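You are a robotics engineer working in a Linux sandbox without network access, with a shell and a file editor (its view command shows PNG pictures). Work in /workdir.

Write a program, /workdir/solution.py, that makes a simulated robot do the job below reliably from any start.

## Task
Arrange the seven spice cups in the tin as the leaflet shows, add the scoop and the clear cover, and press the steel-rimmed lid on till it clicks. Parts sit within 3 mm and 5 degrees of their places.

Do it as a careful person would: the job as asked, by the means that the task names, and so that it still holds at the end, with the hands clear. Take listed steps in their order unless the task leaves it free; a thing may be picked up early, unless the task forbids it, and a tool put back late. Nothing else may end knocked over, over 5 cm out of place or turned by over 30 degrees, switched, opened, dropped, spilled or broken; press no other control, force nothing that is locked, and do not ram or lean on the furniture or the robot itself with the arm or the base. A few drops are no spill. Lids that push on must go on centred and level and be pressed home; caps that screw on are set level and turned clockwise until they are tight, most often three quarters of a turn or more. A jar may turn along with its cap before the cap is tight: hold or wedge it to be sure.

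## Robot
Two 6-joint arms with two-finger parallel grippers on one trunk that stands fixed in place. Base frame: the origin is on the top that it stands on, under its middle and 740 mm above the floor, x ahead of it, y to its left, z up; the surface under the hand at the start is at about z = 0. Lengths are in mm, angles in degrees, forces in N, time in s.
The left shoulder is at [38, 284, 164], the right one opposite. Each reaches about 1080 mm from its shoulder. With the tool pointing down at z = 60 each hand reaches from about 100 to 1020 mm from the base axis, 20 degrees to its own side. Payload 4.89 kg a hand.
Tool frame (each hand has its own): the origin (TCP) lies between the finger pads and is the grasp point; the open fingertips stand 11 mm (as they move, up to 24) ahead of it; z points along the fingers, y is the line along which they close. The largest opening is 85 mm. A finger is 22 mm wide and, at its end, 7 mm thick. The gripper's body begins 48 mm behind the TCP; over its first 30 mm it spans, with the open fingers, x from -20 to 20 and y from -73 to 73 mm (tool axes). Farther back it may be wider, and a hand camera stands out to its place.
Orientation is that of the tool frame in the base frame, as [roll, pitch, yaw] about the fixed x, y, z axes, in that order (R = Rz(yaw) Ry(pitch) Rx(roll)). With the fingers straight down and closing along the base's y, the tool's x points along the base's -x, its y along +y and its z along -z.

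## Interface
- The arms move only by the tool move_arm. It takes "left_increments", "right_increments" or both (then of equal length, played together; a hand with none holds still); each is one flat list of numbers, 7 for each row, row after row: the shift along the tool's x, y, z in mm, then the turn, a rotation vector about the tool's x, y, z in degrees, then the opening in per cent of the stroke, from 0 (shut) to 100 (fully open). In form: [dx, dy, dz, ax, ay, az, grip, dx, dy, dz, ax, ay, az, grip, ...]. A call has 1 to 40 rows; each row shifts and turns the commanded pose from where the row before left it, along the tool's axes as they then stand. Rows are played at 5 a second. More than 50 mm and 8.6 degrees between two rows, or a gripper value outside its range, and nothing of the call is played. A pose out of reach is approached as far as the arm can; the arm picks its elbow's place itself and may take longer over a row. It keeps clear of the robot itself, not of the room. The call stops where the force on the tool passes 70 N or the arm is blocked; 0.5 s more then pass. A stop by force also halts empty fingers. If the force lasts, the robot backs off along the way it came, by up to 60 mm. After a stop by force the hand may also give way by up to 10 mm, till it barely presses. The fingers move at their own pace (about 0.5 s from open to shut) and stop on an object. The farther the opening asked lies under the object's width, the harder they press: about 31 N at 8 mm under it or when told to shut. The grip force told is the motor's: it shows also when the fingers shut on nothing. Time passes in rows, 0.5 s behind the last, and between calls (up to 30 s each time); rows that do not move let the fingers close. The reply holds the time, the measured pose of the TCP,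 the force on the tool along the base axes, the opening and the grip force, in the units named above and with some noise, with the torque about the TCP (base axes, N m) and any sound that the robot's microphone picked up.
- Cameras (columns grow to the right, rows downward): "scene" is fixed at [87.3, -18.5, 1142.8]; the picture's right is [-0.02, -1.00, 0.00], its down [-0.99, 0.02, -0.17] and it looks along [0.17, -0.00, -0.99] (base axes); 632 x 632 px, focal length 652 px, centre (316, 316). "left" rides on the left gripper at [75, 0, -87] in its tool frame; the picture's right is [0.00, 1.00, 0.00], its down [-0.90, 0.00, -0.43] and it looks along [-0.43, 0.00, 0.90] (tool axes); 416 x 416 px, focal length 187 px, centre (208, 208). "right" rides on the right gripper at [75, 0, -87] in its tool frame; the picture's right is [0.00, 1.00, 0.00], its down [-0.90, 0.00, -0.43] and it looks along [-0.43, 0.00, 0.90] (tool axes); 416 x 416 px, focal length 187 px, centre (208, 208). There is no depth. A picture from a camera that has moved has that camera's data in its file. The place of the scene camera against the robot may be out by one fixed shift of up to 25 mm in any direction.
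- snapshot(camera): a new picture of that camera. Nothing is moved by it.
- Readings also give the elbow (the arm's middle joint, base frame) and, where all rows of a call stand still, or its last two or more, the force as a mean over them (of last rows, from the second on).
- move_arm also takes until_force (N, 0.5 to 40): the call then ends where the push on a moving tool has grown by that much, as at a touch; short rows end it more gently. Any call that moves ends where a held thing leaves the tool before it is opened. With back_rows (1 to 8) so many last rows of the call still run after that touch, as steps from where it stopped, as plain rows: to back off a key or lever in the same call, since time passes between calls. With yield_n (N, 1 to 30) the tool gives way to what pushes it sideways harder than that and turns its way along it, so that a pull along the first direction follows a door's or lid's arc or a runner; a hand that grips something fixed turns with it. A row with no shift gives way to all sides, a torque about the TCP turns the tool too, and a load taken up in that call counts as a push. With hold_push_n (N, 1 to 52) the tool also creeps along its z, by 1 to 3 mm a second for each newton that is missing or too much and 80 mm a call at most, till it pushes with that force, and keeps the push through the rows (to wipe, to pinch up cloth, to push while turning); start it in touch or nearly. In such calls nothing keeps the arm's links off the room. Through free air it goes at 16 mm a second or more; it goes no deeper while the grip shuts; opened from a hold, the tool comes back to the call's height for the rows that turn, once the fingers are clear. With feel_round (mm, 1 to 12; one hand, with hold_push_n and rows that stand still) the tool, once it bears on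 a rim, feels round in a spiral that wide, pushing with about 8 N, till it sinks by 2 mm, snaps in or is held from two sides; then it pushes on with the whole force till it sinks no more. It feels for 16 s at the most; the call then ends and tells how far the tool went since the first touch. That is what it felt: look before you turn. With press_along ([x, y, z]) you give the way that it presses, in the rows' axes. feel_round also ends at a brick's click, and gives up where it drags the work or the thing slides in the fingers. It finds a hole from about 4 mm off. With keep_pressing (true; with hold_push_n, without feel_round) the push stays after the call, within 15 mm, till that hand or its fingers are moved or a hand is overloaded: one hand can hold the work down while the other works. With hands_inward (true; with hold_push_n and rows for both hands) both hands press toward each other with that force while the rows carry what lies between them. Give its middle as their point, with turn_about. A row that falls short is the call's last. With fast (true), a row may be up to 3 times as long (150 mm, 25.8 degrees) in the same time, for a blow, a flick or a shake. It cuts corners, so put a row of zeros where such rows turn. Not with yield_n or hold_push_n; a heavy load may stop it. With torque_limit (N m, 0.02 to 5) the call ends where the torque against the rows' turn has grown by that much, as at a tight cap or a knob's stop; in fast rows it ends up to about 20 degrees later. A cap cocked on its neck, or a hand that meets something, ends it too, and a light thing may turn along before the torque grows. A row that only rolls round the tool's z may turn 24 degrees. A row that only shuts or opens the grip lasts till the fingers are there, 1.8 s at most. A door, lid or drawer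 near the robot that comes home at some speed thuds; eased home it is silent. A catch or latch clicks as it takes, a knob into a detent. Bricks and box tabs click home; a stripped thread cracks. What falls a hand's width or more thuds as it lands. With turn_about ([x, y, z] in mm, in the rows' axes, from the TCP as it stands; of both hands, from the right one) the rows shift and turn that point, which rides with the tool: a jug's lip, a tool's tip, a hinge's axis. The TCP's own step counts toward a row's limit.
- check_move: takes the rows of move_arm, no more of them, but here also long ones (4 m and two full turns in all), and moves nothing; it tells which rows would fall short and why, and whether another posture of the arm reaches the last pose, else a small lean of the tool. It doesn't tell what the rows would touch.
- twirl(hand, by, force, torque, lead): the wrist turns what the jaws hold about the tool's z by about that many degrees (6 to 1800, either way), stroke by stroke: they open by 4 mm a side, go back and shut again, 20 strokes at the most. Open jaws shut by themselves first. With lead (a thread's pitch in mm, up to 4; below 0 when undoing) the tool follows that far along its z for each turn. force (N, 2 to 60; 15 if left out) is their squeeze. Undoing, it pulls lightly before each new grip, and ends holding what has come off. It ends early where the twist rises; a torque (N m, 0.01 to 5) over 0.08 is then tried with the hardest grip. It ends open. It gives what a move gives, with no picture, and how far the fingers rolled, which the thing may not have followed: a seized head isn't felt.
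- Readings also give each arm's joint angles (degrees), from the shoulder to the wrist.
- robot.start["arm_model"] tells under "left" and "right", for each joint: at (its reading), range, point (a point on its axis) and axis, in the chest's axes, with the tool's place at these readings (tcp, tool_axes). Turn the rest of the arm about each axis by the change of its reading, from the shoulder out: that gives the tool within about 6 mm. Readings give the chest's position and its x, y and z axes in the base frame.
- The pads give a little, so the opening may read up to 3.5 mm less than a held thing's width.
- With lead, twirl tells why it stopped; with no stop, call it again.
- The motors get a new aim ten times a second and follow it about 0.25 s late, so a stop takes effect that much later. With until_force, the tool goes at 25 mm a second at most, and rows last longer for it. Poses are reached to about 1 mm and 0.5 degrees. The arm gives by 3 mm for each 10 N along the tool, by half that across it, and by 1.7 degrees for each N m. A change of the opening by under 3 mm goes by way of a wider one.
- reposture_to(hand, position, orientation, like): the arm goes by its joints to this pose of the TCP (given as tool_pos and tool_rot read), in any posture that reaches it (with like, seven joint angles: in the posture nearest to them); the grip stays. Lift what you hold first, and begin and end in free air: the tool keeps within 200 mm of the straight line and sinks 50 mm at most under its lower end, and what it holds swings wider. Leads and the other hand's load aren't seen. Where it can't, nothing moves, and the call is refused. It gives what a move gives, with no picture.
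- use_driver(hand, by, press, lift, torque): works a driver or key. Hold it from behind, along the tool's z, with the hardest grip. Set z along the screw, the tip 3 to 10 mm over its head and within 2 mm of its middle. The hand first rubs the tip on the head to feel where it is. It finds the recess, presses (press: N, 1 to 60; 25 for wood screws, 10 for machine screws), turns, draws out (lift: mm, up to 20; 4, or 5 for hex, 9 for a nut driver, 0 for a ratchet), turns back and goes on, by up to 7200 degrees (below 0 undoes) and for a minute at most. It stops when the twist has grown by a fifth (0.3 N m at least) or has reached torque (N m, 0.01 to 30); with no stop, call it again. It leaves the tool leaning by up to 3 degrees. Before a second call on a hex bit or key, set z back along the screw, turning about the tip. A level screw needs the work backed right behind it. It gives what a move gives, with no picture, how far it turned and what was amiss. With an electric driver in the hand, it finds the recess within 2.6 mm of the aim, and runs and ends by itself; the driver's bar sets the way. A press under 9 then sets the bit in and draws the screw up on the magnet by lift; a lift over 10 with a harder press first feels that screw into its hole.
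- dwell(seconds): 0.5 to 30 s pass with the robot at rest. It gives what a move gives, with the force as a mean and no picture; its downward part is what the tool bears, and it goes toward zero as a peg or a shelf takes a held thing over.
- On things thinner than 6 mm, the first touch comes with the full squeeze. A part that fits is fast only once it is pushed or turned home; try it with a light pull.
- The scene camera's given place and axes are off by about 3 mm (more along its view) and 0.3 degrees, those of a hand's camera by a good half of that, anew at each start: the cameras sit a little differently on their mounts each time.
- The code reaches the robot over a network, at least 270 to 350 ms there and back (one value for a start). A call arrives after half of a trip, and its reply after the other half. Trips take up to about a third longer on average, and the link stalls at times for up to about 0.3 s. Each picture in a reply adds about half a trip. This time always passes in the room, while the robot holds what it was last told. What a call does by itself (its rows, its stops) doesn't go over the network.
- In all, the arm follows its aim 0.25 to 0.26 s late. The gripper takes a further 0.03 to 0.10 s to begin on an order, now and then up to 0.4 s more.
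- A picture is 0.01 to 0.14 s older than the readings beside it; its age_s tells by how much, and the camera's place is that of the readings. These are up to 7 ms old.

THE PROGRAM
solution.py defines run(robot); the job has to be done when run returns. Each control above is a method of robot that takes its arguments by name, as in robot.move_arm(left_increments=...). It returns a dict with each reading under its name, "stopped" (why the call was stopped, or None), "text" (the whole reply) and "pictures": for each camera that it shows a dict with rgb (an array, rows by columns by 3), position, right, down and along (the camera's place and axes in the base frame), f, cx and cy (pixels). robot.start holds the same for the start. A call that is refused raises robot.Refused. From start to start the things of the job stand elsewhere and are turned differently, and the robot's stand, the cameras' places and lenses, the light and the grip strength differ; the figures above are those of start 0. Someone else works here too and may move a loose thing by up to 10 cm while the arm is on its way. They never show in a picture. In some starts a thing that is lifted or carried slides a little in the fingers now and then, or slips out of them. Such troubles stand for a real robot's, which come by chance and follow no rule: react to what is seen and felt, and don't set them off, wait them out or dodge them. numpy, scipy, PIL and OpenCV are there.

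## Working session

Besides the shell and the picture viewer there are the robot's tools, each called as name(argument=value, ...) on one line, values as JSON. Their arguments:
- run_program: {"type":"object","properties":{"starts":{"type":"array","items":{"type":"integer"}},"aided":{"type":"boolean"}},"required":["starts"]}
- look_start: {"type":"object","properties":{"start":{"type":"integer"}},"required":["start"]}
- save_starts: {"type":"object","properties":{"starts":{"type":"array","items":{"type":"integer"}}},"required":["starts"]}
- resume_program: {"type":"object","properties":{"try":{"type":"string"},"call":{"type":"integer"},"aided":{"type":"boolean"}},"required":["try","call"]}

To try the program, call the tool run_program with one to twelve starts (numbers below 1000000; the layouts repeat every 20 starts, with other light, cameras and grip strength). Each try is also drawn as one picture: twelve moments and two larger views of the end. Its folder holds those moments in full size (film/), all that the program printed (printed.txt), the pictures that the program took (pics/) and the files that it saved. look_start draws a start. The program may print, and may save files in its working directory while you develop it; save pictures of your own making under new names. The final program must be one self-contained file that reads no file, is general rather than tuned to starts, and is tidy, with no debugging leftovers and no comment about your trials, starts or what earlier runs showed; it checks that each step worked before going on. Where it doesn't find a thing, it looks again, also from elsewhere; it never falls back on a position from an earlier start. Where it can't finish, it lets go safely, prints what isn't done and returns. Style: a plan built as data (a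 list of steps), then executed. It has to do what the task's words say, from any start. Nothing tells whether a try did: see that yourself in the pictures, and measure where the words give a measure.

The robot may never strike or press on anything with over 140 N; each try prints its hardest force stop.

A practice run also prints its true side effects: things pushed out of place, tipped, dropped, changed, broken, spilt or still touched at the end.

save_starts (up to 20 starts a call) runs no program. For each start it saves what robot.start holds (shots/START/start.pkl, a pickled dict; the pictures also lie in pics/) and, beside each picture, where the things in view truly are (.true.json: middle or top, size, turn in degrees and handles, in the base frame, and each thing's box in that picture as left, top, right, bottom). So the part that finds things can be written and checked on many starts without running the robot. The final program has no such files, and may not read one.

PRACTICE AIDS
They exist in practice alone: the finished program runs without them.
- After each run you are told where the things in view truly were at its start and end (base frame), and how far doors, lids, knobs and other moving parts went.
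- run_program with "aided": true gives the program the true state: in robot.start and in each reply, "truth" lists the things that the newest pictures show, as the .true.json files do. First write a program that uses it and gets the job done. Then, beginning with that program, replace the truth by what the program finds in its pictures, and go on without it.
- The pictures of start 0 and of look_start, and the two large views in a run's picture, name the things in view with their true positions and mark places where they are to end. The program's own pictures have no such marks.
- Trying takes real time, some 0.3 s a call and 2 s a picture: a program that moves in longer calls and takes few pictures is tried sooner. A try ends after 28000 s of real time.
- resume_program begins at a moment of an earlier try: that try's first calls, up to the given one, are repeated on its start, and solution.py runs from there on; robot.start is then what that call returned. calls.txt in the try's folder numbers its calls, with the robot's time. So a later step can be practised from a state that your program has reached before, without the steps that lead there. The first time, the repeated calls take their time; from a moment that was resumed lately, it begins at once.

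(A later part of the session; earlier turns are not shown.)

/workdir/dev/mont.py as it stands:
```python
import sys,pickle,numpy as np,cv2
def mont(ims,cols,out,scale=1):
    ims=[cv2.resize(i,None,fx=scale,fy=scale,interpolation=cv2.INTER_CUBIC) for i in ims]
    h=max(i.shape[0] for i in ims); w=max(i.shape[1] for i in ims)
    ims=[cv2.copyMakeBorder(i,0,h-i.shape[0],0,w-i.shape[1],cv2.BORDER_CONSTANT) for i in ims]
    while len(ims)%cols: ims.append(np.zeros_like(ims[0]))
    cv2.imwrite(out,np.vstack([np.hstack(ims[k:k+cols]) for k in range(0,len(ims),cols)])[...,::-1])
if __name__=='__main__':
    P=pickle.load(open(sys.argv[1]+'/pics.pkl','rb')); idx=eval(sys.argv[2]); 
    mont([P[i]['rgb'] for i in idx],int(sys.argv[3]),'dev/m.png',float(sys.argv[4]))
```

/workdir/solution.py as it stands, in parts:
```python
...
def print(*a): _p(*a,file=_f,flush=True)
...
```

View /workdir/dev/m.png

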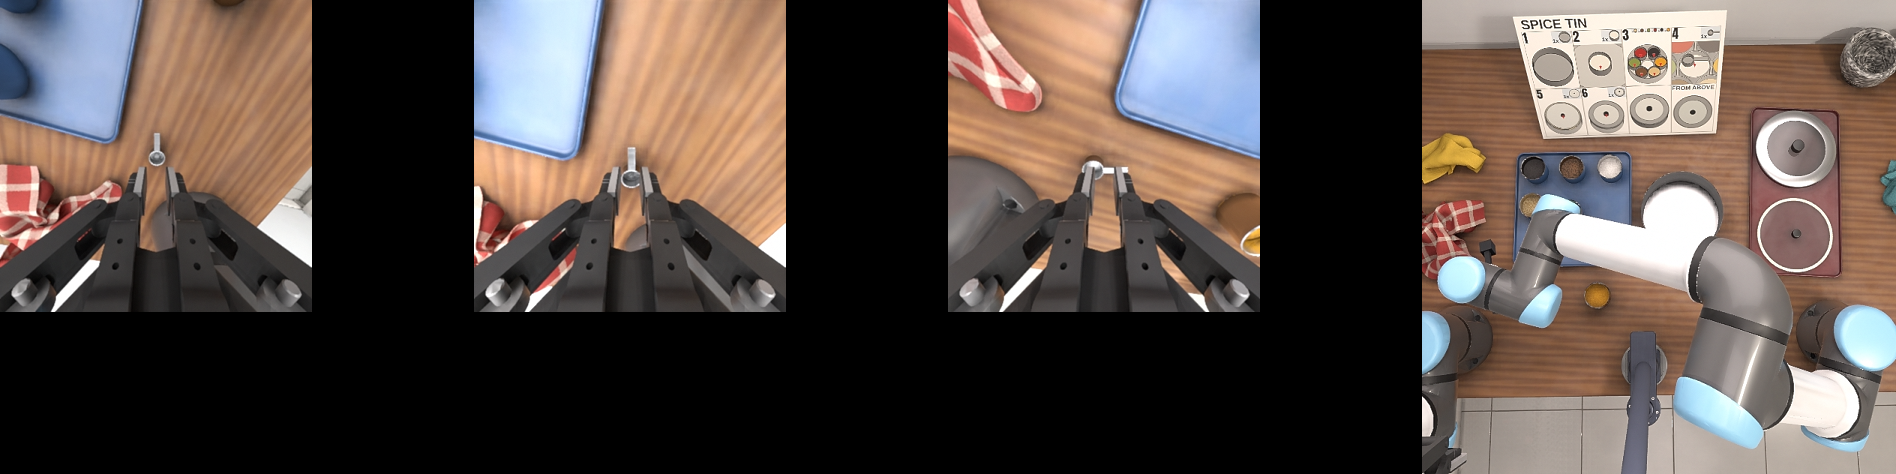

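```bash
cd /workdir; cat > dev/motion.py <<'E'
import numpy as np
from scipy.spatial.transform import Rotation

STROKE = 85.0
TIP = 24.0
WRIST_OFFSET = 127.5
ROW_SHIFT, ROW_TURN, MAX_ROWS = 45.0, 8.0, 40
TRAVEL_Z = 160.0


class Setback(Exception):
    pass


def wrap(angle):
    return (angle + 180.0) % 360.0 - 180.0


def unit(angle):
    return np.array([np.cos(np.radians(angle)), np.sin(np.radians(angle))])


def bearing(v):
    return float(np.degrees(np.arctan2(v[1], v[0])))


def at(xy, z):
    return np.array([xy[0], xy[1], z], float)


def downward(yaw):
    return Rotation.from_euler("xyz", [180.0, 0.0, 180.0 + yaw], degrees=True).as_matrix()


class Arm:
    def __init__(self, robot, side):
        self.robot, self.side = robot, side
        self.sign = 1.0 if side == "left" else -1.0
        self.base = np.array(robot.start["arm_model"][side]["point"][0][:2]) + robot.start["chest position"][:2]
        self.reply = robot.start
        self.opening = min(STROKE, self.reading("width"))
        self.parked = False

    def reading(self, name):
        return self.reply[f"{self.side}_{name}"]

    @property
    def pos(self):
        return np.array(self.reading("tool_pos"))

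    @property
    def rot(self):
        return Rotation.from_euler("xyz", self.reading("tool_rot"), degrees=True).as_matrix()

    @property
    def yaw(self):
        return bearing(-self.rot[:, 0])

    def heading(self, p):
        v = p[:2] - self.base
        return bearing(v) + self.sign * np.degrees(np.arcsin(min(1.0, WRIST_OFFSET / np.hypot(*v))))

    def swing(self, start, start_yaw, end, end_yaw, pieces=6):
        def polar(p, yaw):
            v = p[:2] - self.base
            return np.array([bearing(v), np.hypot(*v), p[2], wrap(yaw - self.heading(p))])
        poses = []
        for angle, radius, z, twist in np.linspace(polar(start, start_yaw), polar(end, end_yaw), pieces + 1)[1:]:
            p = at(self.base + radius * unit(angle), z)
            poses.append((p, downward(self.heading(p) + twist)))
        return poses

    def route(self, start, start_yaw, end, end_yaw):
        up, over = (at(p, max(p[2], TRAVEL_Z)) for p in (start, end))
        return [(up, downward(start_yaw))] + self.swing(up, start_yaw, over, end_yaw) + [(end, downward(end_yaw))]

    def rows(self, poses, step, turn=ROW_TURN):
        rows, p, r = [], self.pos, self.rot
        for goal, goal_rot in poses:
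            spin = Rotation.from_matrix(r.T @ goal_rot).as_rotvec(degrees=True)
            count = int(np.ceil(max(np.linalg.norm(goal - p) / step, np.linalg.norm(spin) / turn, 1e-6)))
            for _ in range(count):
                rows.append([*(r.T @ (goal - p) / count), *(spin / count), self.opening / STROKE * 100.0])
                r = r @ Rotation.from_rotvec(spin / count, degrees=True).as_matrix()
            p = goal
        return rows

    def play(self, rows, **options):
        for first in range(0, len(rows), MAX_ROWS):
            flat = [float(v) for row in rows[first:first + MAX_ROWS] for v in row]
            self.reply = self.robot.move_arm(**{f"{self.side}_increments": flat}, **options)
            DEV.moved(self, rows, options)
            if self.reply["stopped"]:
                return False
        return True

    def can_follow(self, poses):
        flat = [float(v) for row in self.rows(poses, 1000.0, 120.0) for v in row]
        return "fall short" not in self.robot.check_move(**{f"{self.side}_increments": flat})["text"]

    def follow(self, poses, step=ROW_SHIFT):
        if not self.play(self.rows(poses, step)) or np.linalg.norm(self.pos - poses[-1][0]) > 12.0:
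            raise Setback(f"the {self.side} hand stopped on its way")

    def travel(self, p, yaw):
        self.follow(self.route(self.pos, self.yaw, p, yaw))

    def settle(self, p, rot, within=0.5):
        for _ in range(5):
            self.follow([(p, rot)], 10.0)
            if np.linalg.norm(self.pos[:2] - p[:2]) < within and abs(self.pos[2] - p[2]) < 2 * within:
                return

    def feel(self, p, force, step=3.0):
        return self.play(self.rows([(p, self.rot)], step), until_force=force)

    def lift(self, height, step=10.0):
        self.follow([(self.pos + [0.0, 0.0, height], self.rot)], step)

    def grip(self, opening):
        self.opening = opening
        self.play([[0.0] * 6 + [opening / STROKE * 100.0]] * 2)

    def park(self):
        if not self.parked:
            up = self.pos + [0.0, 0.0, 50.0]
            angle = bearing(up[:2] - self.base)
            stops = [up, at(self.base + 450.0 * unit(angle), 480.0), at(self.base + 300.0 * unit(angle), 690.0),
                     at(self.base + 300.0 * unit(-self.sign * 115.0), 690.0)]
            yaws = [self.yaw] + [self.heading(p) for p in stops[1:]]
            poses = [(up, self.rot)]
            for k in range(3):
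                poses += self.swing(stops[k], yaws[k], stops[k + 1], yaws[k + 1])
            self.follow(poses)
            self.parked = True

    def unpark(self):
        if self.parked:
            stops = [self.pos, at(self.base + 300.0 * unit(-self.sign * 45.0), 690.0),
                     at(self.base + 450.0 * unit(-self.sign * 45.0), 300.0)]
            yaws = [self.yaw] + [self.heading(p) for p in stops[1:]]
            self.follow(self.swing(stops[0], yaws[0], stops[1], yaws[1]) + self.swing(stops[1], yaws[1], stops[2], yaws[2]))
            self.parked = False
E
cat > dev/devlog.py <<'E'
import pickle as _pk, numpy as _np
_np.set_printoptions(suppress=True,precision=1,linewidth=200)
class _Dev:
    def __init__(s): s.f=open('log.txt','w'); s.pf=open('pics.pk','wb'); s.truth={}; s.n=0; s.calls=0
    def log(s,*a): print(*a,file=s.f,flush=True)
    def moved(s,arm,rows,opt):
        r=arm.reply; ex=[f'{k}={r[k]}' for k in r if k not in arm.robot.start and 'joints allow' not in k and 'stop' not in k and ('mean' not in k or k.startswith(arm.side))]
        s.log('  m',r['clock'],arm.side[0],len(rows),opt or '',arm.pos,round(arm.yaw,1),'w',arm.reading('width'),arm.reading('grip_force'),'F',arm.reading('ft_force'),(r['stopped'] or '')[:130].replace('the force on the tool changed by as much as was asked; the commanded pose now lies on the row','TOUCH'),*ex)
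    def picture(s,arm,r,tag):
        p=dict(r['pictures'][arm.side]); p.update(tag=tag,side=arm.side,pos=arm.pos,rot=arm.rot,width=arm.reading('width'),clock=arm.reply['clock'],truth={t['name']:t for t in r.get('truth',[])})
        for n,t in p['truth'].items():
            o=s.truth.get(n)
            if o and 'cloth' not in n and (_np.abs(_np.subtract(o['centre'],t['centre'])).max()>0.5 or o.get('tilt')!=t.get('tilt')): s.log('    T',n,t['centre'],t.get('yaw'),t.get('tilt'))
        s.truth.update(p['truth']); _pk.dump(p,s.pf); s.pf.flush(); s.log('  pic',s.n,tag); s.n+=1
DEV=_Dev()
E
cat > dev/aided.py <<'E'
SURVEY=[(480,-330,0),(490,-70,0),(460,190,15),(260,270,20),(230,30,10),(310,-220,0)]
RING=[('salt',None),('sesame',-150),('cumin',150),('fennel',90),('chilli',30),('mustard seed',-30),('turmeric',-90)]
class Job:
    def __init__(s,robot):
        s.robot=robot; s.arms={k:Arm(robot,k) for k in('left','right')}; s.arm=None
        DEV.truth.update({t['name']:t for t in robot.start['truth']})
    def look(s,tag): DEV.picture(s.arm,s.robot.snapshot(camera=s.arm.side),tag)
    def xy(s,n): return np.array(DEV.truth[n]['centre'][:2])
    def top(s,n): return DEV.truth[n]['foot_top_z'][1]
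    def use(s,side):
        if s.arm and s.arm.side==side: return
        s.arms['left' if side=='right' else 'right'].park(); s.arm=s.arms[side]; s.arm.unpark()
        s.arm.opening=0
    def calib(s):
        c=s.xy('round spice tin'); a=s.arm
        for rel,z in ((-120,150),(-30,115),(60,150),(150,115)):
            a.travel(at(c,z),a.heading(c)+rel); s.look('calib')
    def side_for(s,*pts):
        def cost(a):
            d=[np.linalg.norm(p-a.base) for p in pts]
            return sum(max(0,x-800)*3+max(0,300-x)*2 for x in d)+(0 if a is s.arm else 40)
        return min(s.arms.values(),key=cost).side
    def choose(s,opts):
        a=s.arm
        for cost,p,yaw,q,qyaw,extra in sorted(opts,key=lambda o:o[0])[:15]:
            if a.can_follow(a.route(a.pos,a.yaw,p,yaw)+a.route(p,yaw,q,qyaw)): return p,yaw,q,qyaw,extra
        raise Setback('no way')
    def yawcost(s,p,yaw):
        return max(0,abs(wrap(yaw-s.arm.heading(p)))-120)*2+max(0,p[0]+100*unit(yaw+180)[0]-500)*3+abs(wrap(yaw-s.arm.heading(p)))*.05
    def cup(s,name,slot):
        n=name+' cup'; TIN='round spice tin'; goal=lambda: s.xy(TIN)+(0 if slot is None else 60*unit(slot))
        s.use(s.side_for(s.xy(n),goal())); a=s.arm
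        dirs=range(0,360,45) if slot is None else (slot-75,slot+75) if name=='turmeric' else (slot-100,)
        opts=[]
        for u in dirs:
          for sd in (1,-1):
            qyaw=u+90*sd; q=at(goal()+26*unit(u),60)
            for v in range(0,360,30):
                yaw=v+90*sd; p=at(s.xy(n)+26*unit(v),s.top(n)+14); f=s.xy(n)+45*unit(v)
                gap=min(np.linalg.norm(f-s.xy(k))-DEV.truth[k]['size'][0]/2 for k in DEV.truth if k!=n and ('cup' in k or k==TIN))
                opts.append((s.yawcost(p,yaw)+s.yawcost(q,qyaw)+max(0,35-gap)*5,p,yaw,q,qyaw,(u,v)))
        p,yaw,q,qyaw,(u,v)=s.choose(opts); a.opening=20
        a.travel(at(p,125),yaw); s.look('find '+n)
        a.settle(at(s.xy(n)+26*unit(v),s.top(n)+34),downward(yaw),1); s.look('over '+n)
        a.feel(at(s.xy(n)+26*unit(v),s.top(n)+14),4); a.grip(0); a.lift(60); s.look('held '+n)
        a.travel(at(q,135),qyaw); s.look('bring '+n)
        q=at(goal()+26*unit(u),107); a.settle(q,downward(qyaw)); s.look('enter '+n)
        a.feel(at(q,62.5),4); a.settle(at(q,62),downward(qyaw)); a.feel(at(q,55),3,1); a.grip(9); a.lift(25,4); a.lift(40); s.look('placed '+n)
        DEV.log('RESULT',n,s.xy(n)-goal(),DEV.truth[n]['tilt'],DEV.truth[n]['foot_top_z'])
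    def scoop(s):
        n='spice scoop'; TIN='round spice tin'
        s.use(s.side_for(s.xy(n),s.xy(TIN))); a=s.arm; h=DEV.truth[n]['yaw']; opts=[]
        for flip in (0,180):
            p=at(s.xy(n)+11*unit(h),s.top(n)+19.5); q=at(s.xy(TIN)+10*unit(-90),64)
            opts.append((s.yawcost(p,h+flip)+s.yawcost(q,flip-90)+flip*.2,p,h+flip,q,flip-90,flip))
        p,yaw,q,qyaw,flip=s.choose(opts); a.opening=20
        a.travel(at(p,110),yaw); s.look('find '+n); h=DEV.truth[n]['yaw']; yaw=h+flip
        a.settle(at(s.xy(n)+11*unit(h),s.top(n)+40),downward(yaw),.6); s.look('over '+n)
        a.feel(at(s.xy(n)+11*unit(h),s.top(n)+19.5),4); a.grip(0); a.lift(70); s.look('held '+n)
        a.travel(at(q,125),qyaw); s.look('bring '+n)
        q=at(s.xy(TIN)+10*unit(-90),86); a.settle(q,downward(qyaw)); s.look('enter '+n)
        a.feel(at(q,58),2.5,1.5); a.grip(11.5); a.lift(15,3); a.lift(20); s.look('placed '+n); a.lift(25); s.look('placed '+n)
        DEV.log('RESULT',n,s.xy(n)-s.xy(TIN),DEV.truth[n])
    def knob(s,n,zhover,zend):
        TIN='round spice tin'; s.use(s.side_for(s.xy(n),s.xy(TIN))); a=s.arm
        p=at(s.xy(n),s.top(n)+10); q=at(s.xy(TIN),zend)
        p,yaw,q,qyaw,_=s.choose([(s.yawcost(p,y)+s.yawcost(q,y),p,y,q,y,0) for y in range(0,360,30)]); a.opening=45
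        a.travel(at(p,140),yaw); s.look('find '+n)
        a.settle(at(s.xy(n),s.top(n)+34),downward(yaw),.6); s.look('over '+n)
        a.feel(at(s.xy(n),s.top(n)+10),4); a.grip(0); a.lift(60); s.look('held '+n)
        a.travel(at(q,150),qyaw); s.look('bring '+n)
        q=at(s.xy(TIN),zhover); a.settle(q,downward(qyaw)); s.look('enter '+n)
        a.feel(at(q,zend),4,2); s.look('set '+n)
def run(robot):
    j=Job(robot); j.use('right'); a=j.arm
    for x,y,yaw in SURVEY: a.travel(at((x,y),260),yaw); j.look('survey')
    j.calib()
    for n,slot in RING: j.cup(n,slot)
    j.scoop()
    j.knob('clear inner cover',108,70); a=j.arm; a.grip(35); a.lift(60); j.look('placed cover')
    j.knob('steel-rimmed lid',128,95); a=j.arm
    for f in (10,20,30,40,50):
        a.play([[0]*7]*8,hold_push_n=f); DEV.log(a.reply['text'][-200:].split('chest axes')[-1]); j.look('press')
    a.grip(45); a.lift(60); j.look('placed lid')
E
cat dev/devlog.py dev/motion.py dev/aided.py > solution.py
```

```text
(no output)
```

run_program(starts=[0], aided=true)

```text
start 0: the program crashed; ended at 208 s after 132 calls; force stops 0; side effects: none; picture: runs/011_start0/film.png
truly, at the start (base frame, mm): round spice tin middle [335.0, -88.0, 36.0], turned -3.0 degrees; salt cup middle [449.0, 76.0, 25.0], turned 90.0 degrees; turmeric cup middle [153.0, 104.0, 21.0], turned 135.0 degrees; mustard seed cup middle [449.0, 254.0, 25.0], turned 90.0 degrees; chilli cup middle [271.0, 76.0, 25.0], turned 90.0 degrees; fennel cup middle [343.0, 169.0, 25.0], turned 38.0 degrees; cumin cup middle [449.0, 165.0, 25.0], turned 90.0 degrees; sesame cup middle [360.0, 254.0, 25.0], turned 90.0 degrees; spice scoop middle [168.0, 290.0, 8.0], turned -73.0 degrees; clear inner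 cover middle [289.0, -355.0, 15.0], turned 87.0 degrees; steel-rimmed lid middle [497.0, -367.0, 23.0], turned 87.0 degrees; spice tin leaflet middle [635.0, 33.0, 133.0], turned -89.0 degrees; square blue tray middle [360.0, 165.0, 7.0], turned -90.0 degrees; long maroon tray middle [397.0, -361.0, 7.0], turned -93.0 degrees; yellow dishcloth middle [490.0, 456.0, 18.0]
truly, at the end (base frame, mm): round spice tin middle [335.0, -89.0, 36.0], turned -3.0 degrees; salt cup middle [335.0, -87.0, 25.0], turned 107.0 degrees; turmeric cup middle [153.0, 104.0, 21.0], turned 135.0 degrees; mustard seed cup middle [449.0, 254.0, 25.0], turned 90.0 degrees; chilli cup middle [349.0, 98.0, 25.0], turned 91.0 degrees; fennel cup middle [334.0, -28.0, 25.0], turned 57.0 degrees; cumin cup middle [283.0, -59.0, 25.0], turned -11.0 degrees; sesame cup middle [282.0, -118.0, 25.0], turned 51.0 degrees; spice scoop middle [168.0, 290.0, 8.0], turned -73.0 degrees; clear inner cover middle [289.0, -355.0, 15.0], turned 87.0 degrees; steel-rimmed lid middle [497.0, -367.0, 23.0], turned 87.0 degrees; square blue tray middle [360.0, 165.0, 7.0], turned -90.0 degrees; spice tin leaflet middle [635.0, 33.0, 133.0], turned -89.0 degrees; red checked cloth middle [302.0, 470.0, 24.0]; yellow dishcloth middle [490.0, 456.0, 18.0]; long maroon tray middle [397.0, -361.0, 7.0], turned -93.0 degrees
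Traceback (most recent call last):
  File "solution.py", line 236, in run
    for n,slot in RING: j.cup(n,slot)
                        ~~~~~^^^^^^^^
  File "solution.py", line 203, in cup
    a.feel(at(s.xy(n)+26*unit(v),s.top(n)+14),4); a.grip(0); a.lift(60); s.look('held '+n)
                                                             ~~~~~~^^^^
  File "solution.py", line 133, in lift
    self.follow([(self.pos + [0.0, 0.0, height], self.rot)], step)
    ~~~~~~~~~~~^^^^^^^^^^^^^^^^^^^^^^^^^^^^^^^^^^^^^^^^^^^^^^^^^^^
  File "solution.py", line 118, in follow
    raise Setback(f"the {self.side} hand stopped on its way")
<run_path>.Setback: the right hand stopped on its way
```

```bash
cd /workdir; R=$(ls -d runs/*/ | tail -1); grep RESULT $R/log.txt; sed -n '/over spice scoop/,$p' $R/log.txt | cut -c1-230
```

```text
RESULT salt cup [0. 1.] 0 [4.0, 46.0]
RESULT sesame cup [-1.  1.] 0 [4.0, 46.0]
RESULT cumin cup [-0.  0.] 0 [4.0, 46.0]
RESULT fennel cup [-1.  1.] 0 [4.0, 46.0]
```

```bash
cd /workdir; R=$(ls -d runs/*/ | tail -1); sed -n '/bring fennel/,$p' $R/log.txt | cut -c1-260; grep -n "T chilli" $R/log.txt; cat > dev/pics.py <<'E'
import pickle,glob,sys,numpy as np,cv2
sys.path.insert(0,'/workdir/dev')
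from mont import mont
def load(run):
    if isinstance(run,int) or str(run).isdigit(): run=glob.glob(f'/workdir/runs/{int(run):03d}_*')[0]
    out=[]
    with open(run+'/pics.pk','rb') as f:
        while True:
            try: out.append(pickle.load(f))
            except Exception: return out
if __name__=='__main__':
    P=load(sys.argv[1]); idx=eval(sys.argv[2]); h=int(sys.argv[5]) if len(sys.argv)>5 else 416
    mont([cv2.putText(P[i]['rgb'][:h].copy(),f"{i} {P[i]['tag']}",(3,12),0,.45,(255,255,0),1) for i in idx],int(sys.argv[3]),'/workdir/dev/m.png',float(sys.argv[4]))
E
python3 dev/pics.py 11 "[0,1,2,3,4,5,28,29,30,31,32,33]" 4 1 330
```

```text
  pic 31 bring fennel cup
  m 179.5 r 3  [360.2 -32.6 107.9] 80.3 w 4.8 27.9 F [-0.4, -0.3, -1.0] 
  m 180.5 r 1  [359.9 -33.9 107.7] 79.8 w 4.8 27.9 F [-0.1, 0.2, -0.5] 
  m 181.6 r 1  [361.  -33.8 107.4] 79.8 w 4.8 28.1 F [0.1, -0.4, -0.4] 
    T fennel cup [335.0, -29.0, 72.0] 56.0 0
  pic 32 enter fennel cup
  m 185.9 r 15 {'until_force': 4} [361.7 -33.6  62.6] 79.8 w 4.8 27.9 F [-0.3, -0.3, -1.6] 
  m 186.9 r 1  [360.7 -33.   61.5] 80.3 w 4.8 28.1 F [-0.7, 0.1, 0.1] 
  m 188.0 r 1  [360.7 -33.3  62.4] 80.3 w 4.8 28.3 F [0.3, -0.4, -0.6] 
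  m 189.6 r 8 {'until_force': 3} [360.  -33.3  60.6] 80.0 w 4.8 28.3 F [-0.3, -0.2, 0.1] stopped in row 4 (right hand): TOUCH's lin
  m 190.9 r 2  [360.  -33.2  60.6] 80.0 w 10.1 0.1 F [-0.4, -0.2, -0.4]  right_mean force=[0.12, -0.04, -0.36]
  m 193.1 r 7  [360.3 -33.   86.4] 80.0 w 10.1 0.0 F [-0.3, 0.4, 0.5] 
  m 194.8 r 4  [359.9 -33.4 125.7] 80.0 w 10.1 0.0 F [-0.1, 0.1, -0.3] 
    T fennel cup [334.0, -28.0, 25.0] 57.0 0
  pic 33 placed fennel cup
RESULT fennel cup [-1.  1.] 0 [4.0, 46.0]
  m 198.1 r 8  [293.2  64.3 124.6] 59.9 w 20.1 0.0 F [0.1, 0.0, -0.4] 
  pic 34 find chilli cup
  m 200.4 r 5  [293.2  62.1  81. ] 59.9 w 20.1 0.1 F [0.3, 0.1, 0.2] 
    T chilli cup [340.0, 99.0, 25.0] 90.0 0
  pic 35 over chilli cup
  m 205.1 r 26 {'until_force': 4} [331.9  75.3  70. ] 59.9 w 20.1 0.2 F [1.4, -0.6, 1.8] stopped in row 16 (right hand): TOUCH's li
  m 206.9 r 2  [331.8  75.3  69.8] 59.9 w 0.0 21.1 F [0.2, -1.0, 1.9]  right_mean force=[-0.47, 0.29, 2.54]
  m 208.2 r 7  [331.5  74.9  75.2] 59.9 w 0.0 22.3 F [-0.3, -0.6, -0.6] stopped in row 3 (right hand): the held thing left the tool; the commanded pose is now the measured one
147:    T chilli cup [340.0, 99.0, 25.0] 90.0 0
```

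View /workdir/dev/m.png

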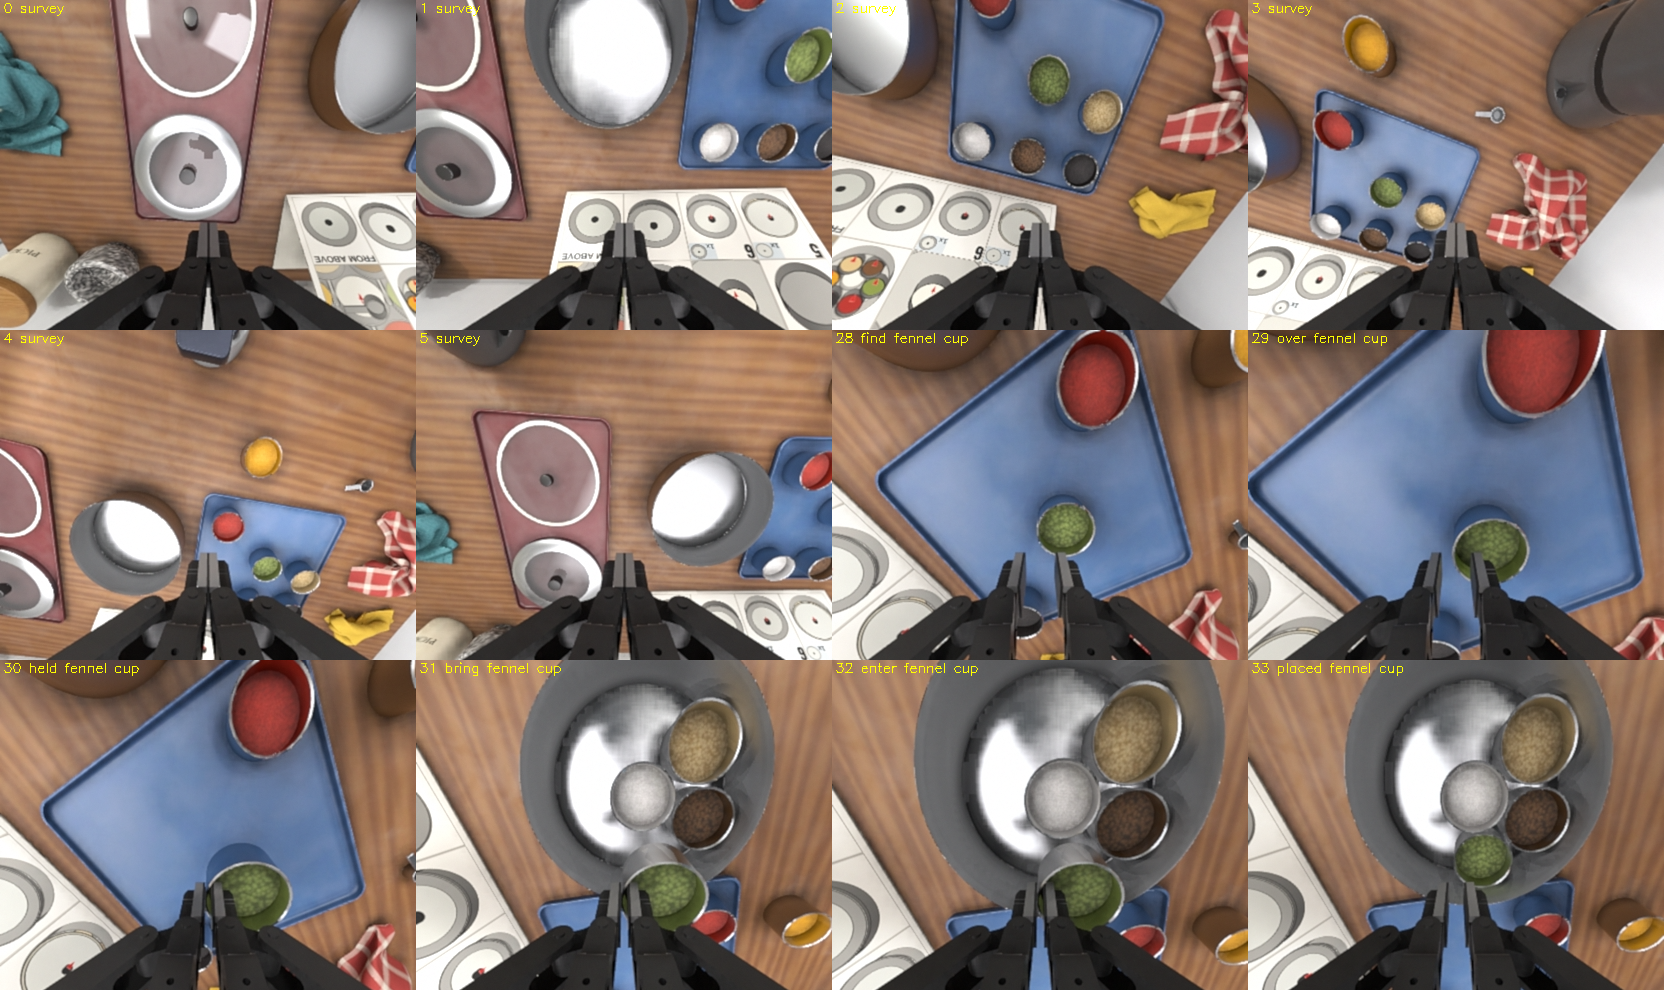

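```bash
cd /workdir; python3 - <<'E'
s=open('dev/aided.py').read()
s=s.replace("def run(robot):","""def run(robot):""")
s=s.replace("""        a.travel(at(p,125),yaw); s.look('find '+n)
        a.settle(at(s.xy(n)+26*unit(v),s.top(n)+34),downward(yaw),1); s.look('over '+n)
""","""        c=s.xy(n); a.travel(at(p,125),yaw); s.look('find '+n)
        if np.linalg.norm(c-s.xy(n))>3: return s.cup(name,slot)
        a.settle(at(s.xy(n)+26*unit(v),s.top(n)+34),downward(yaw),1); s.look('over '+n)
        if np.linalg.norm(c-s.xy(n))>3: return s.cup(name,slot)
""")
s=s.replace("""        a.travel(at(p,110),yaw); s.look('find '+n); h=DEV.truth[n]['yaw']; yaw=h+flip
""","""        c=s.xy(n); a.travel(at(p,110),yaw); s.look('find '+n)
        if np.linalg.norm(c-s.xy(n))>3: return s.scoop()
""")
s=s.replace("""downward(yaw),.6); s.look('over '+n)
        a.feel(at(s.xy(n)+11""","""downward(yaw),.6); s.look('over '+n)
        if np.linalg.norm(c-s.xy(n))>3: return s.scoop()
        a.feel(at(s.xy(n)+11""")
s=s.replace("""        a.travel(at(p,140),yaw); s.look('find '+n)
        a.settle(at(s.xy(n),s.top(n)+34),downward(yaw),.6); s.look('over '+n)
""","""        c=s.xy(n); a.travel(at(p,140),yaw); s.look('find '+n)
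        if np.linalg.norm(c-s.xy(n))>3: return s.knob(n,zhover,zend)
        a.settle(at(s.xy(n),s.top(n)+34),downward(yaw),.6); s.look('over '+n)
        if np.linalg.norm(c-s.xy(n))>3: return s.knob(n,zhover,zend)
""")
s=s.replace("SURVEY=[(480,-330,0),(490,-70,0),(460,190,15),(260,270,20),(230,30,10),(310,-220,0)]","SURVEY=[(450,-330,0),(480,-70,0),(470,210,40),(300,310,20),(170,200,30),(230,0,10),(300,-220,0)]")
open('dev/aided.py','w').write(s)
E
cat dev/devlog.py dev/motion.py dev/aided.py > solution.py
```

```text
(no output)
```

run_program(starts=[0], aided=true)

```text
start 0: the program crashed; ended at 450 s after 277 calls; force stops 0; side effects: none; picture: runs/012_start0/film.png
truly, at the start (base frame, mm): round spice tin middle [335.0, -88.0, 36.0], turned -3.0 degrees; salt cup middle [449.0, 76.0, 25.0], turned 90.0 degrees; turmeric cup middle [153.0, 104.0, 21.0], turned 135.0 degrees; mustard seed cup middle [449.0, 254.0, 25.0], turned 90.0 degrees; chilli cup middle [271.0, 76.0, 25.0], turned 90.0 degrees; fennel cup middle [343.0, 169.0, 25.0], turned 38.0 degrees; cumin cup middle [449.0, 165.0, 25.0], turned 90.0 degrees; sesame cup middle [360.0, 254.0, 25.0], turned 90.0 degrees; spice scoop middle [168.0, 290.0, 8.0], turned -73.0 degrees; clear inner cover middle [289.0, -355.0, 15.0], turned 87.0 degrees; steel-rimmed lid middle [497.0, -367.0, 23.0], turned 87.0 degrees; spice tin leaflet middle [635.0, 33.0, 133.0], turned -89.0 degrees; square blue tray middle [360.0, 165.0, 7.0], turned -90.0 degrees; long maroon tray middle [397.0, -361.0, 7.0], turned -93.0 degrees; yellow dishcloth middle [490.0, 456.0, 18.0]
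truly, at the end (base frame, mm): round spice tin middle [338.0, -89.0, 36.0], turned -2.0 degrees; salt cup middle [339.0, -89.0, 25.0], turned 111.0 degrees; turmeric cup middle [338.0, -148.0, 25.0], turned 149.0 degrees; mustard seed cup middle [390.0, -118.0, 25.0], turned -10.0 degrees; chilli cup middle [389.0, -58.0, 25.0], turned 50.0 degrees; fennel cup middle [336.0, -28.0, 25.0], turned 56.0 degrees; cumin cup middle [285.0, -60.0, 25.0], turned -9.0 degrees; sesame cup middle [286.0, -118.0, 25.0], turned 52.0 degrees; spice scoop middle [341.0, -89.0, 36.0], turned -88.0 degrees; clear inner cover middle [338.0, -89.0, 57.0], turned 87.0 degrees; steel-rimmed lid middle [338.0, -89.0, 79.0], turned 87.0 degrees; square blue tray middle [360.0, 165.0, 7.0], turned -90.0 degrees; long maroon tray middle [397.0, -361.0, 7.0], turned -93.0 degrees; spice tin leaflet middle [635.0, 33.0, 133.0], turned -89.0 degrees
Traceback (most recent call last):
  File "solution.py", line 248, in run
    a.grip(45); a.lift(60); j.look('placed lid')
                ~~~~~~^^^^
  File "solution.py", line 133, in lift
    self.follow([(self.pos + [0.0, 0.0, height], self.rot)], step)
    ~~~~~~~~~~~^^^^^^^^^^^^^^^^^^^^^^^^^^^^^^^^^^^^^^^^^^^^^^^^^^^
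  File "solution.py", line 118, in follow
    raise Setback(f"the {self.side} hand stopped on its way")
<run_path>.Setback: the right hand stopped on its way
```

```bash
cd /workdir; R=$(ls -d runs/*/ | tail -1); grep RESULT $R/log.txt; sed -n '/over spice scoop/,$p' $R/log.txt | grep -v " r [1-3]  \[.*\] $" | cut -c1-330
```

```text
RESULT salt cup [0. 1.] 0 [4.0, 46.0]
RESULT sesame cup [1. 1.] 0 [4.0, 46.0]
RESULT cumin cup [-0. -1.] 0 [4.0, 46.0]
RESULT fennel cup [0. 0.] 0 [4.0, 46.0]
RESULT chilli cup [0. 0.] 0 [4.0, 46.0]
RESULT mustard seed cup [0. 0.] 0 [4.0, 46.0]
RESULT turmeric cup [0. 0.] 0 [4.0, 46.0]
RESULT spice scoop [2. 0.] {'name': 'spice scoop', 'centre': [339.0, -90.0, 36.0], 'size': [46.0, 22.0, 16.0], 'yaw': -88.0, 'tilt': 0, 'foot_top_z': [28.0, 44.0]}
  pic 56 over spice scoop
  m 317.8 r 7 {'until_force': 4} [169.8 279.4  35.2] 106.9 w 19.8 0.1 F [0.7, 0.0, 0.8] 
  m 319.2 r 2  [170.3 279.4  35.5] 107.2 w 6.9 30.8 F [0.1, 0.5, 1.2]  right_mean force=[0.24, -0.07, 0.17]
  m 321.5 r 7  [171.1 278.2 105. ] 107.2 w 6.9 31.0 F [-0.1, -0.4, 0.0] 
    T spice scoop [168.0, 288.0, 78.0] -73.0 0
  pic 57 held spice scoop
  m 326.0 r 15  [338.4 -99.6 124.6] 90.0 w 6.9 30.7 F [-0.5, 0.4, -0.8] 
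    T spice scoop [338.0, -88.0, 98.0] -90.0 1
  pic 58 bring spice scoop
  m 328.2 r 4  [ 335.1 -100.    86. ] 90.0 w 6.9 30.7 F [0.0, -0.2, 0.4] 
    T spice scoop [337.0, -89.0, 59.0] -90.0 1
  pic 59 enter spice scoop
  m 333.9 r 19 {'until_force': 2.5} [338.1 -99.4  63.3] 90.0 w 6.9 30.8 F [0.2, 0.2, 0.4] stopped in row 17 (right hand): TOUCH's li
  m 335.4 r 2  [338.1 -99.4  63.3] 90.0 w 12.0 0.0 F [-0.9, -0.6, 0.0]  right_mean force=[0.04, -0.03, 0.12]
  m 337.2 r 5  [337.4 -99.7  78.4] 90.0 w 12.0 0.0 F [-1.4, -0.8, 0.3] 
    T salt cup [338.0, -91.0, 25.0] 111.0 0
    T spice scoop [339.0, -90.0, 36.0] -88.0 0
  pic 60 placed spice scoop
  pic 61 placed spice scoop
RESULT spice scoop [2. 0.] {'name': 'spice scoop', 'centre': [339.0, -90.0, 36.0], 'size': [46.0, 22.0, 16.0], 'yaw': -88.0, 'tilt': 0, 'foot_top_z': [28.0, 44.0]}
  m 348.2 r 32  [ -66.8 -147.   689.7] 90.1 w 12.0 0.0 F [0.4, -0.3, 0.7] 
  m 353.8 l 24  [378.1 102.1 297.6] -28.4 w 85.4 0.0 F [0.4, -0.8, 0.7] 
  m 358.0 l 15  [ 288.  -355.3  140.3] -60.1 w 45.0 0.1 F [0.6, -0.7, -0.7] 
  pic 62 find clear inner cover
  m 361.1 l 9  [ 288.4 -355.5   61.6] -60.0 w 45.0 0.1 F [-0.4, -0.3, 0.6] 
  m 362.2 l 1  [ 289.4 -355.7   58.9] -60.0 w 45.0 0.0 F [0.1, 0.0, 0.3] 
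  m 363.2 l 1  [ 289.5 -354.9   59. ] -60.1 w 45.0 0.0 F [-0.4, -0.2, -0.3] 
  pic 63 over clear inner cover
  m 366.4 l 9 {'until_force': 4} [ 288.6 -354.8   34.8] -60.0 w 45.0 0.1 F [0.1, -0.6, 0.2] 
  m 368.4 l 2  [ 288.5 -354.8   35.1] -60.1 w 19.5 28.2 F [1.0, 0.2, -0.4]  left_mean force=[0.08, 0.09, 0.39]
  m 370.4 l 6  [ 288.6 -354.4   94.1] -60.1 w 19.5 28.9 F [-0.1, 0.0, -1.4] 
    T clear inner cover [289.0, -355.0, 74.0] 87.0 0
  pic 64 held clear inner cover
  m 374.1 l 12  [336.6 -92.  151.7] -60.0 w 19.5 28.1 F [-0.9, -0.4, -1.1] 
    T clear inner cover [337.0, -92.0, 131.0] 87.0 0
  pic 65 bring clear inner cover
  m 376.5 l 5  [337.3 -89.4 108.7] -60.0 w 19.5 28.8 F [0.3, 0.3, -1.0] 
  m 377.5 l 1  [337.3 -89.5 107.2] -60.0 w 19.5 28.8 F [0.1, -0.1, -1.8] 
  m 378.6 l 1  [337.2 -90.4 108.1] -60.0 w 19.5 28.0 F [-0.5, -0.1, -0.4] 
    T clear inner cover [337.0, -91.0, 87.0] 87.0 0
  pic 66 enter clear inner cover
  m 383.5 l 20 {'until_force': 4} [336.6 -90.5  77.1] -60.1 w 19.5 28.7 F [-0.3, -0.1, 0.3] stopped in row 18 (left hand): TOUCH's lin
    T clear inner cover [337.0, -90.0, 57.0] 87.0 0
  pic 67 set clear inner cover
  m 385.5 l 2  [336.6 -90.5  77.1] -60.1 w 34.9 0.1 F [-0.1, -0.1, 1.0]  left_mean force=[-0.22, 0.03, 0.14]
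  m 387.5 l 6  [337.1 -89.4 137.3] -60.1 w 34.9 0.0 F [0.7, -0.8, 0.8] 
  pic 68 placed cover
  m 395.3 l 32  [-65.4 147.9 690.4] -89.8 w 34.9 0.0 F [-0.3, 0.5, 1.0] 
  m 400.9 r 24  [ 376.5 -103.3  297.7] 28.2 w 12.0 0.1 F [0.2, 0.0, 0.7] 
  m 404.9 r 14  [ 498.2 -367.1  140. ] 0.6 w 44.7 0.0 F [0.7, -0.9, 0.7] 
  pic 69 find steel-rimmed lid
  m 407.7 r 7  [ 497.8 -365.1   76.4] -0.4 w 44.7 0.0 F [0.4, -0.6, 0.8] 
  pic 70 over steel-rimmed lid
  m 411.8 r 8 {'until_force': 4} [ 497.5 -368.5   52. ] 0.1 w 44.7 0.0 F [0.0, 1.1, 0.0] 
  m 413.8 r 2  [ 497.5 -368.3   52.3] 0.1 w 27.3 30.8 F [0.0, 0.2, 2.0]  right_mean force=[-0.04, -0.16, 0.31]
  m 415.8 r 6  [ 496.1 -367.   112. ] 0.1 w 27.3 31.0 F [0.4, 0.5, -1.6] 
    T steel-rimmed lid [496.0, -367.0, 82.0] 87.0 0
  pic 71 held steel-rimmed lid
  m 420.1 r 15  [338.8 -91.2 150.3] 0.1 w 27.3 30.2 F [0.0, -0.4, -2.2] 
    T steel-rimmed lid [338.0, -91.0, 122.0] 87.0 0
  pic 72 bring steel-rimmed lid
    T steel-rimmed lid [336.0, -90.0, 99.0] 87.0 0
  pic 73 enter steel-rimmed lid
  m 430.1 r 17 {'until_force': 4} [337.1 -89.8 109.3] 0.1 w 27.3 30.8 F [0.5, -1.6, 0.3] stopped in row 12 (right hand): TOUCH's li
    T steel-rimmed lid [337.0, -90.0, 80.0] 87.0 0
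  pic 74 set steel-rimmed lid
  m 433.1 r 8 {'hold_push_n': 10} [337.3 -89.5 109.2] 0.1 w 27.3 30.8 F [-1.3, -4.9, 8.8]  right_mean force=[-1.57, -4.46, 7.91]
: [[1.0, 0.0, 0.0001], [0.0, 1.0, 0.0], [-0.0001, 0.0, 1.0]]
    T turmeric cup [337.0, -149.0, 25.0] 149.0 0
    T steel-rimmed lid [337.0, -89.0, 80.0] 87.0 0
  pic 75 press
  m 436.1 r 8 {'hold_push_n': 20} [337.5 -89.7 108.1] 0.2 w 27.3 30.6 F [-4.5, -6.8, 19.5]  right_mean force=[-3.89, -5.57, 17.21] heard=snap
: [[1.0, 0.0, 0.0002], [0.0, 1.0, -0.0001], [-0.0002, 0.0001, 1.0]]
heard: snap
    T salt cup [338.0, -90.0, 25.0] 111.0 0
    T mustard seed cup [389.0, -119.0, 25.0] -10.0 0
    T chilli cup [388.0, -59.0, 25.0] 50.0 0
    T fennel cup [335.0, -29.0, 25.0] 56.0 0
    T cumin cup [284.0, -61.0, 25.0] -9.0 0
    T sesame cup [285.0, -119.0, 25.0] 52.0 0
    T spice scoop [340.0, -90.0, 36.0] -88.0 0
    T steel-rimmed lid [337.0, -90.0, 79.0] 87.0 0
  pic 76 press
  m 439.0 r 8 {'hold_push_n': 30} [338.3 -89.4 102.6] 0.2 w 28.1 30.8 F [-2.7, -7.3, 24.0]  right_mean force=[-3.6, -7.87, 23.7]
: [[1.0, 0.0, 0.0003], [0.0, 1.0, -0.0001], [-0.0003, 0.0001, 1.0]]
    T round spice tin [337.0, -89.0, 36.0] -2.0 0
    T mustard seed cup [389.0, -118.0, 25.0] -10.0 0
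    T spice scoop [340.0, -89.0, 36.0] -88.0 0
    T clear inner cover [337.0, -90.0, 56.0] 87.0 0
    T steel-rimmed lid [337.0, -89.0, 79.0] 87.0 0
  pic 77 press
  m 442.0 r 8 {'hold_push_n': 40} [338.7 -89.3  99.5] 0.2 w 27.6 30.8 F [-6.4, -6.5, 38.4]  right_mean force=[-5.08, -5.88, 35.73]
: [[1.0, 0.0, 0.0004], [0.0, 1.0, -0.0001], [-0.0004, 0.0001, 1.0]]
    T sesame cup [286.0, -119.0, 25.0] 52.0 0
    T clear inner cover [337.0, -89.0, 56.0] 87.0 0
  pic 78 press
  m 444.9 r 8 {'hold_push_n': 50} [338.8 -89.1  99.5] 0.2 w 28.0 31.3 F [-5.2, -7.9, 49.5]  right_mean force=[-4.78, -7.61, 47.63]
: [[1.0, 0.0, 0.0006], [0.0, 1.0, -0.0001], [-0.0006, 0.0001, 1.0]]
    T salt cup [338.0, -89.0, 25.0] 111.0 0
    T turmeric cup [337.0, -148.0, 25.0] 149.0 0
    T chilli cup [388.0, -58.0, 25.0] 50.0 0
    T fennel cup [336.0, -29.0, 25.0] 56.0 0
  pic 79 press
  m 448.2 r 2  [339.4 -88.8  99.7] 0.2 w 44.6 0.1 F [-0.3, 0.1, -0.2]  right_mean force=[0.2, -0.12, 0.07]
  m 450.2 r 6  [337.2 -88.9 141.3] 0.2 w 44.6 0.0 F [0.7, 0.0, 0.4] 
```

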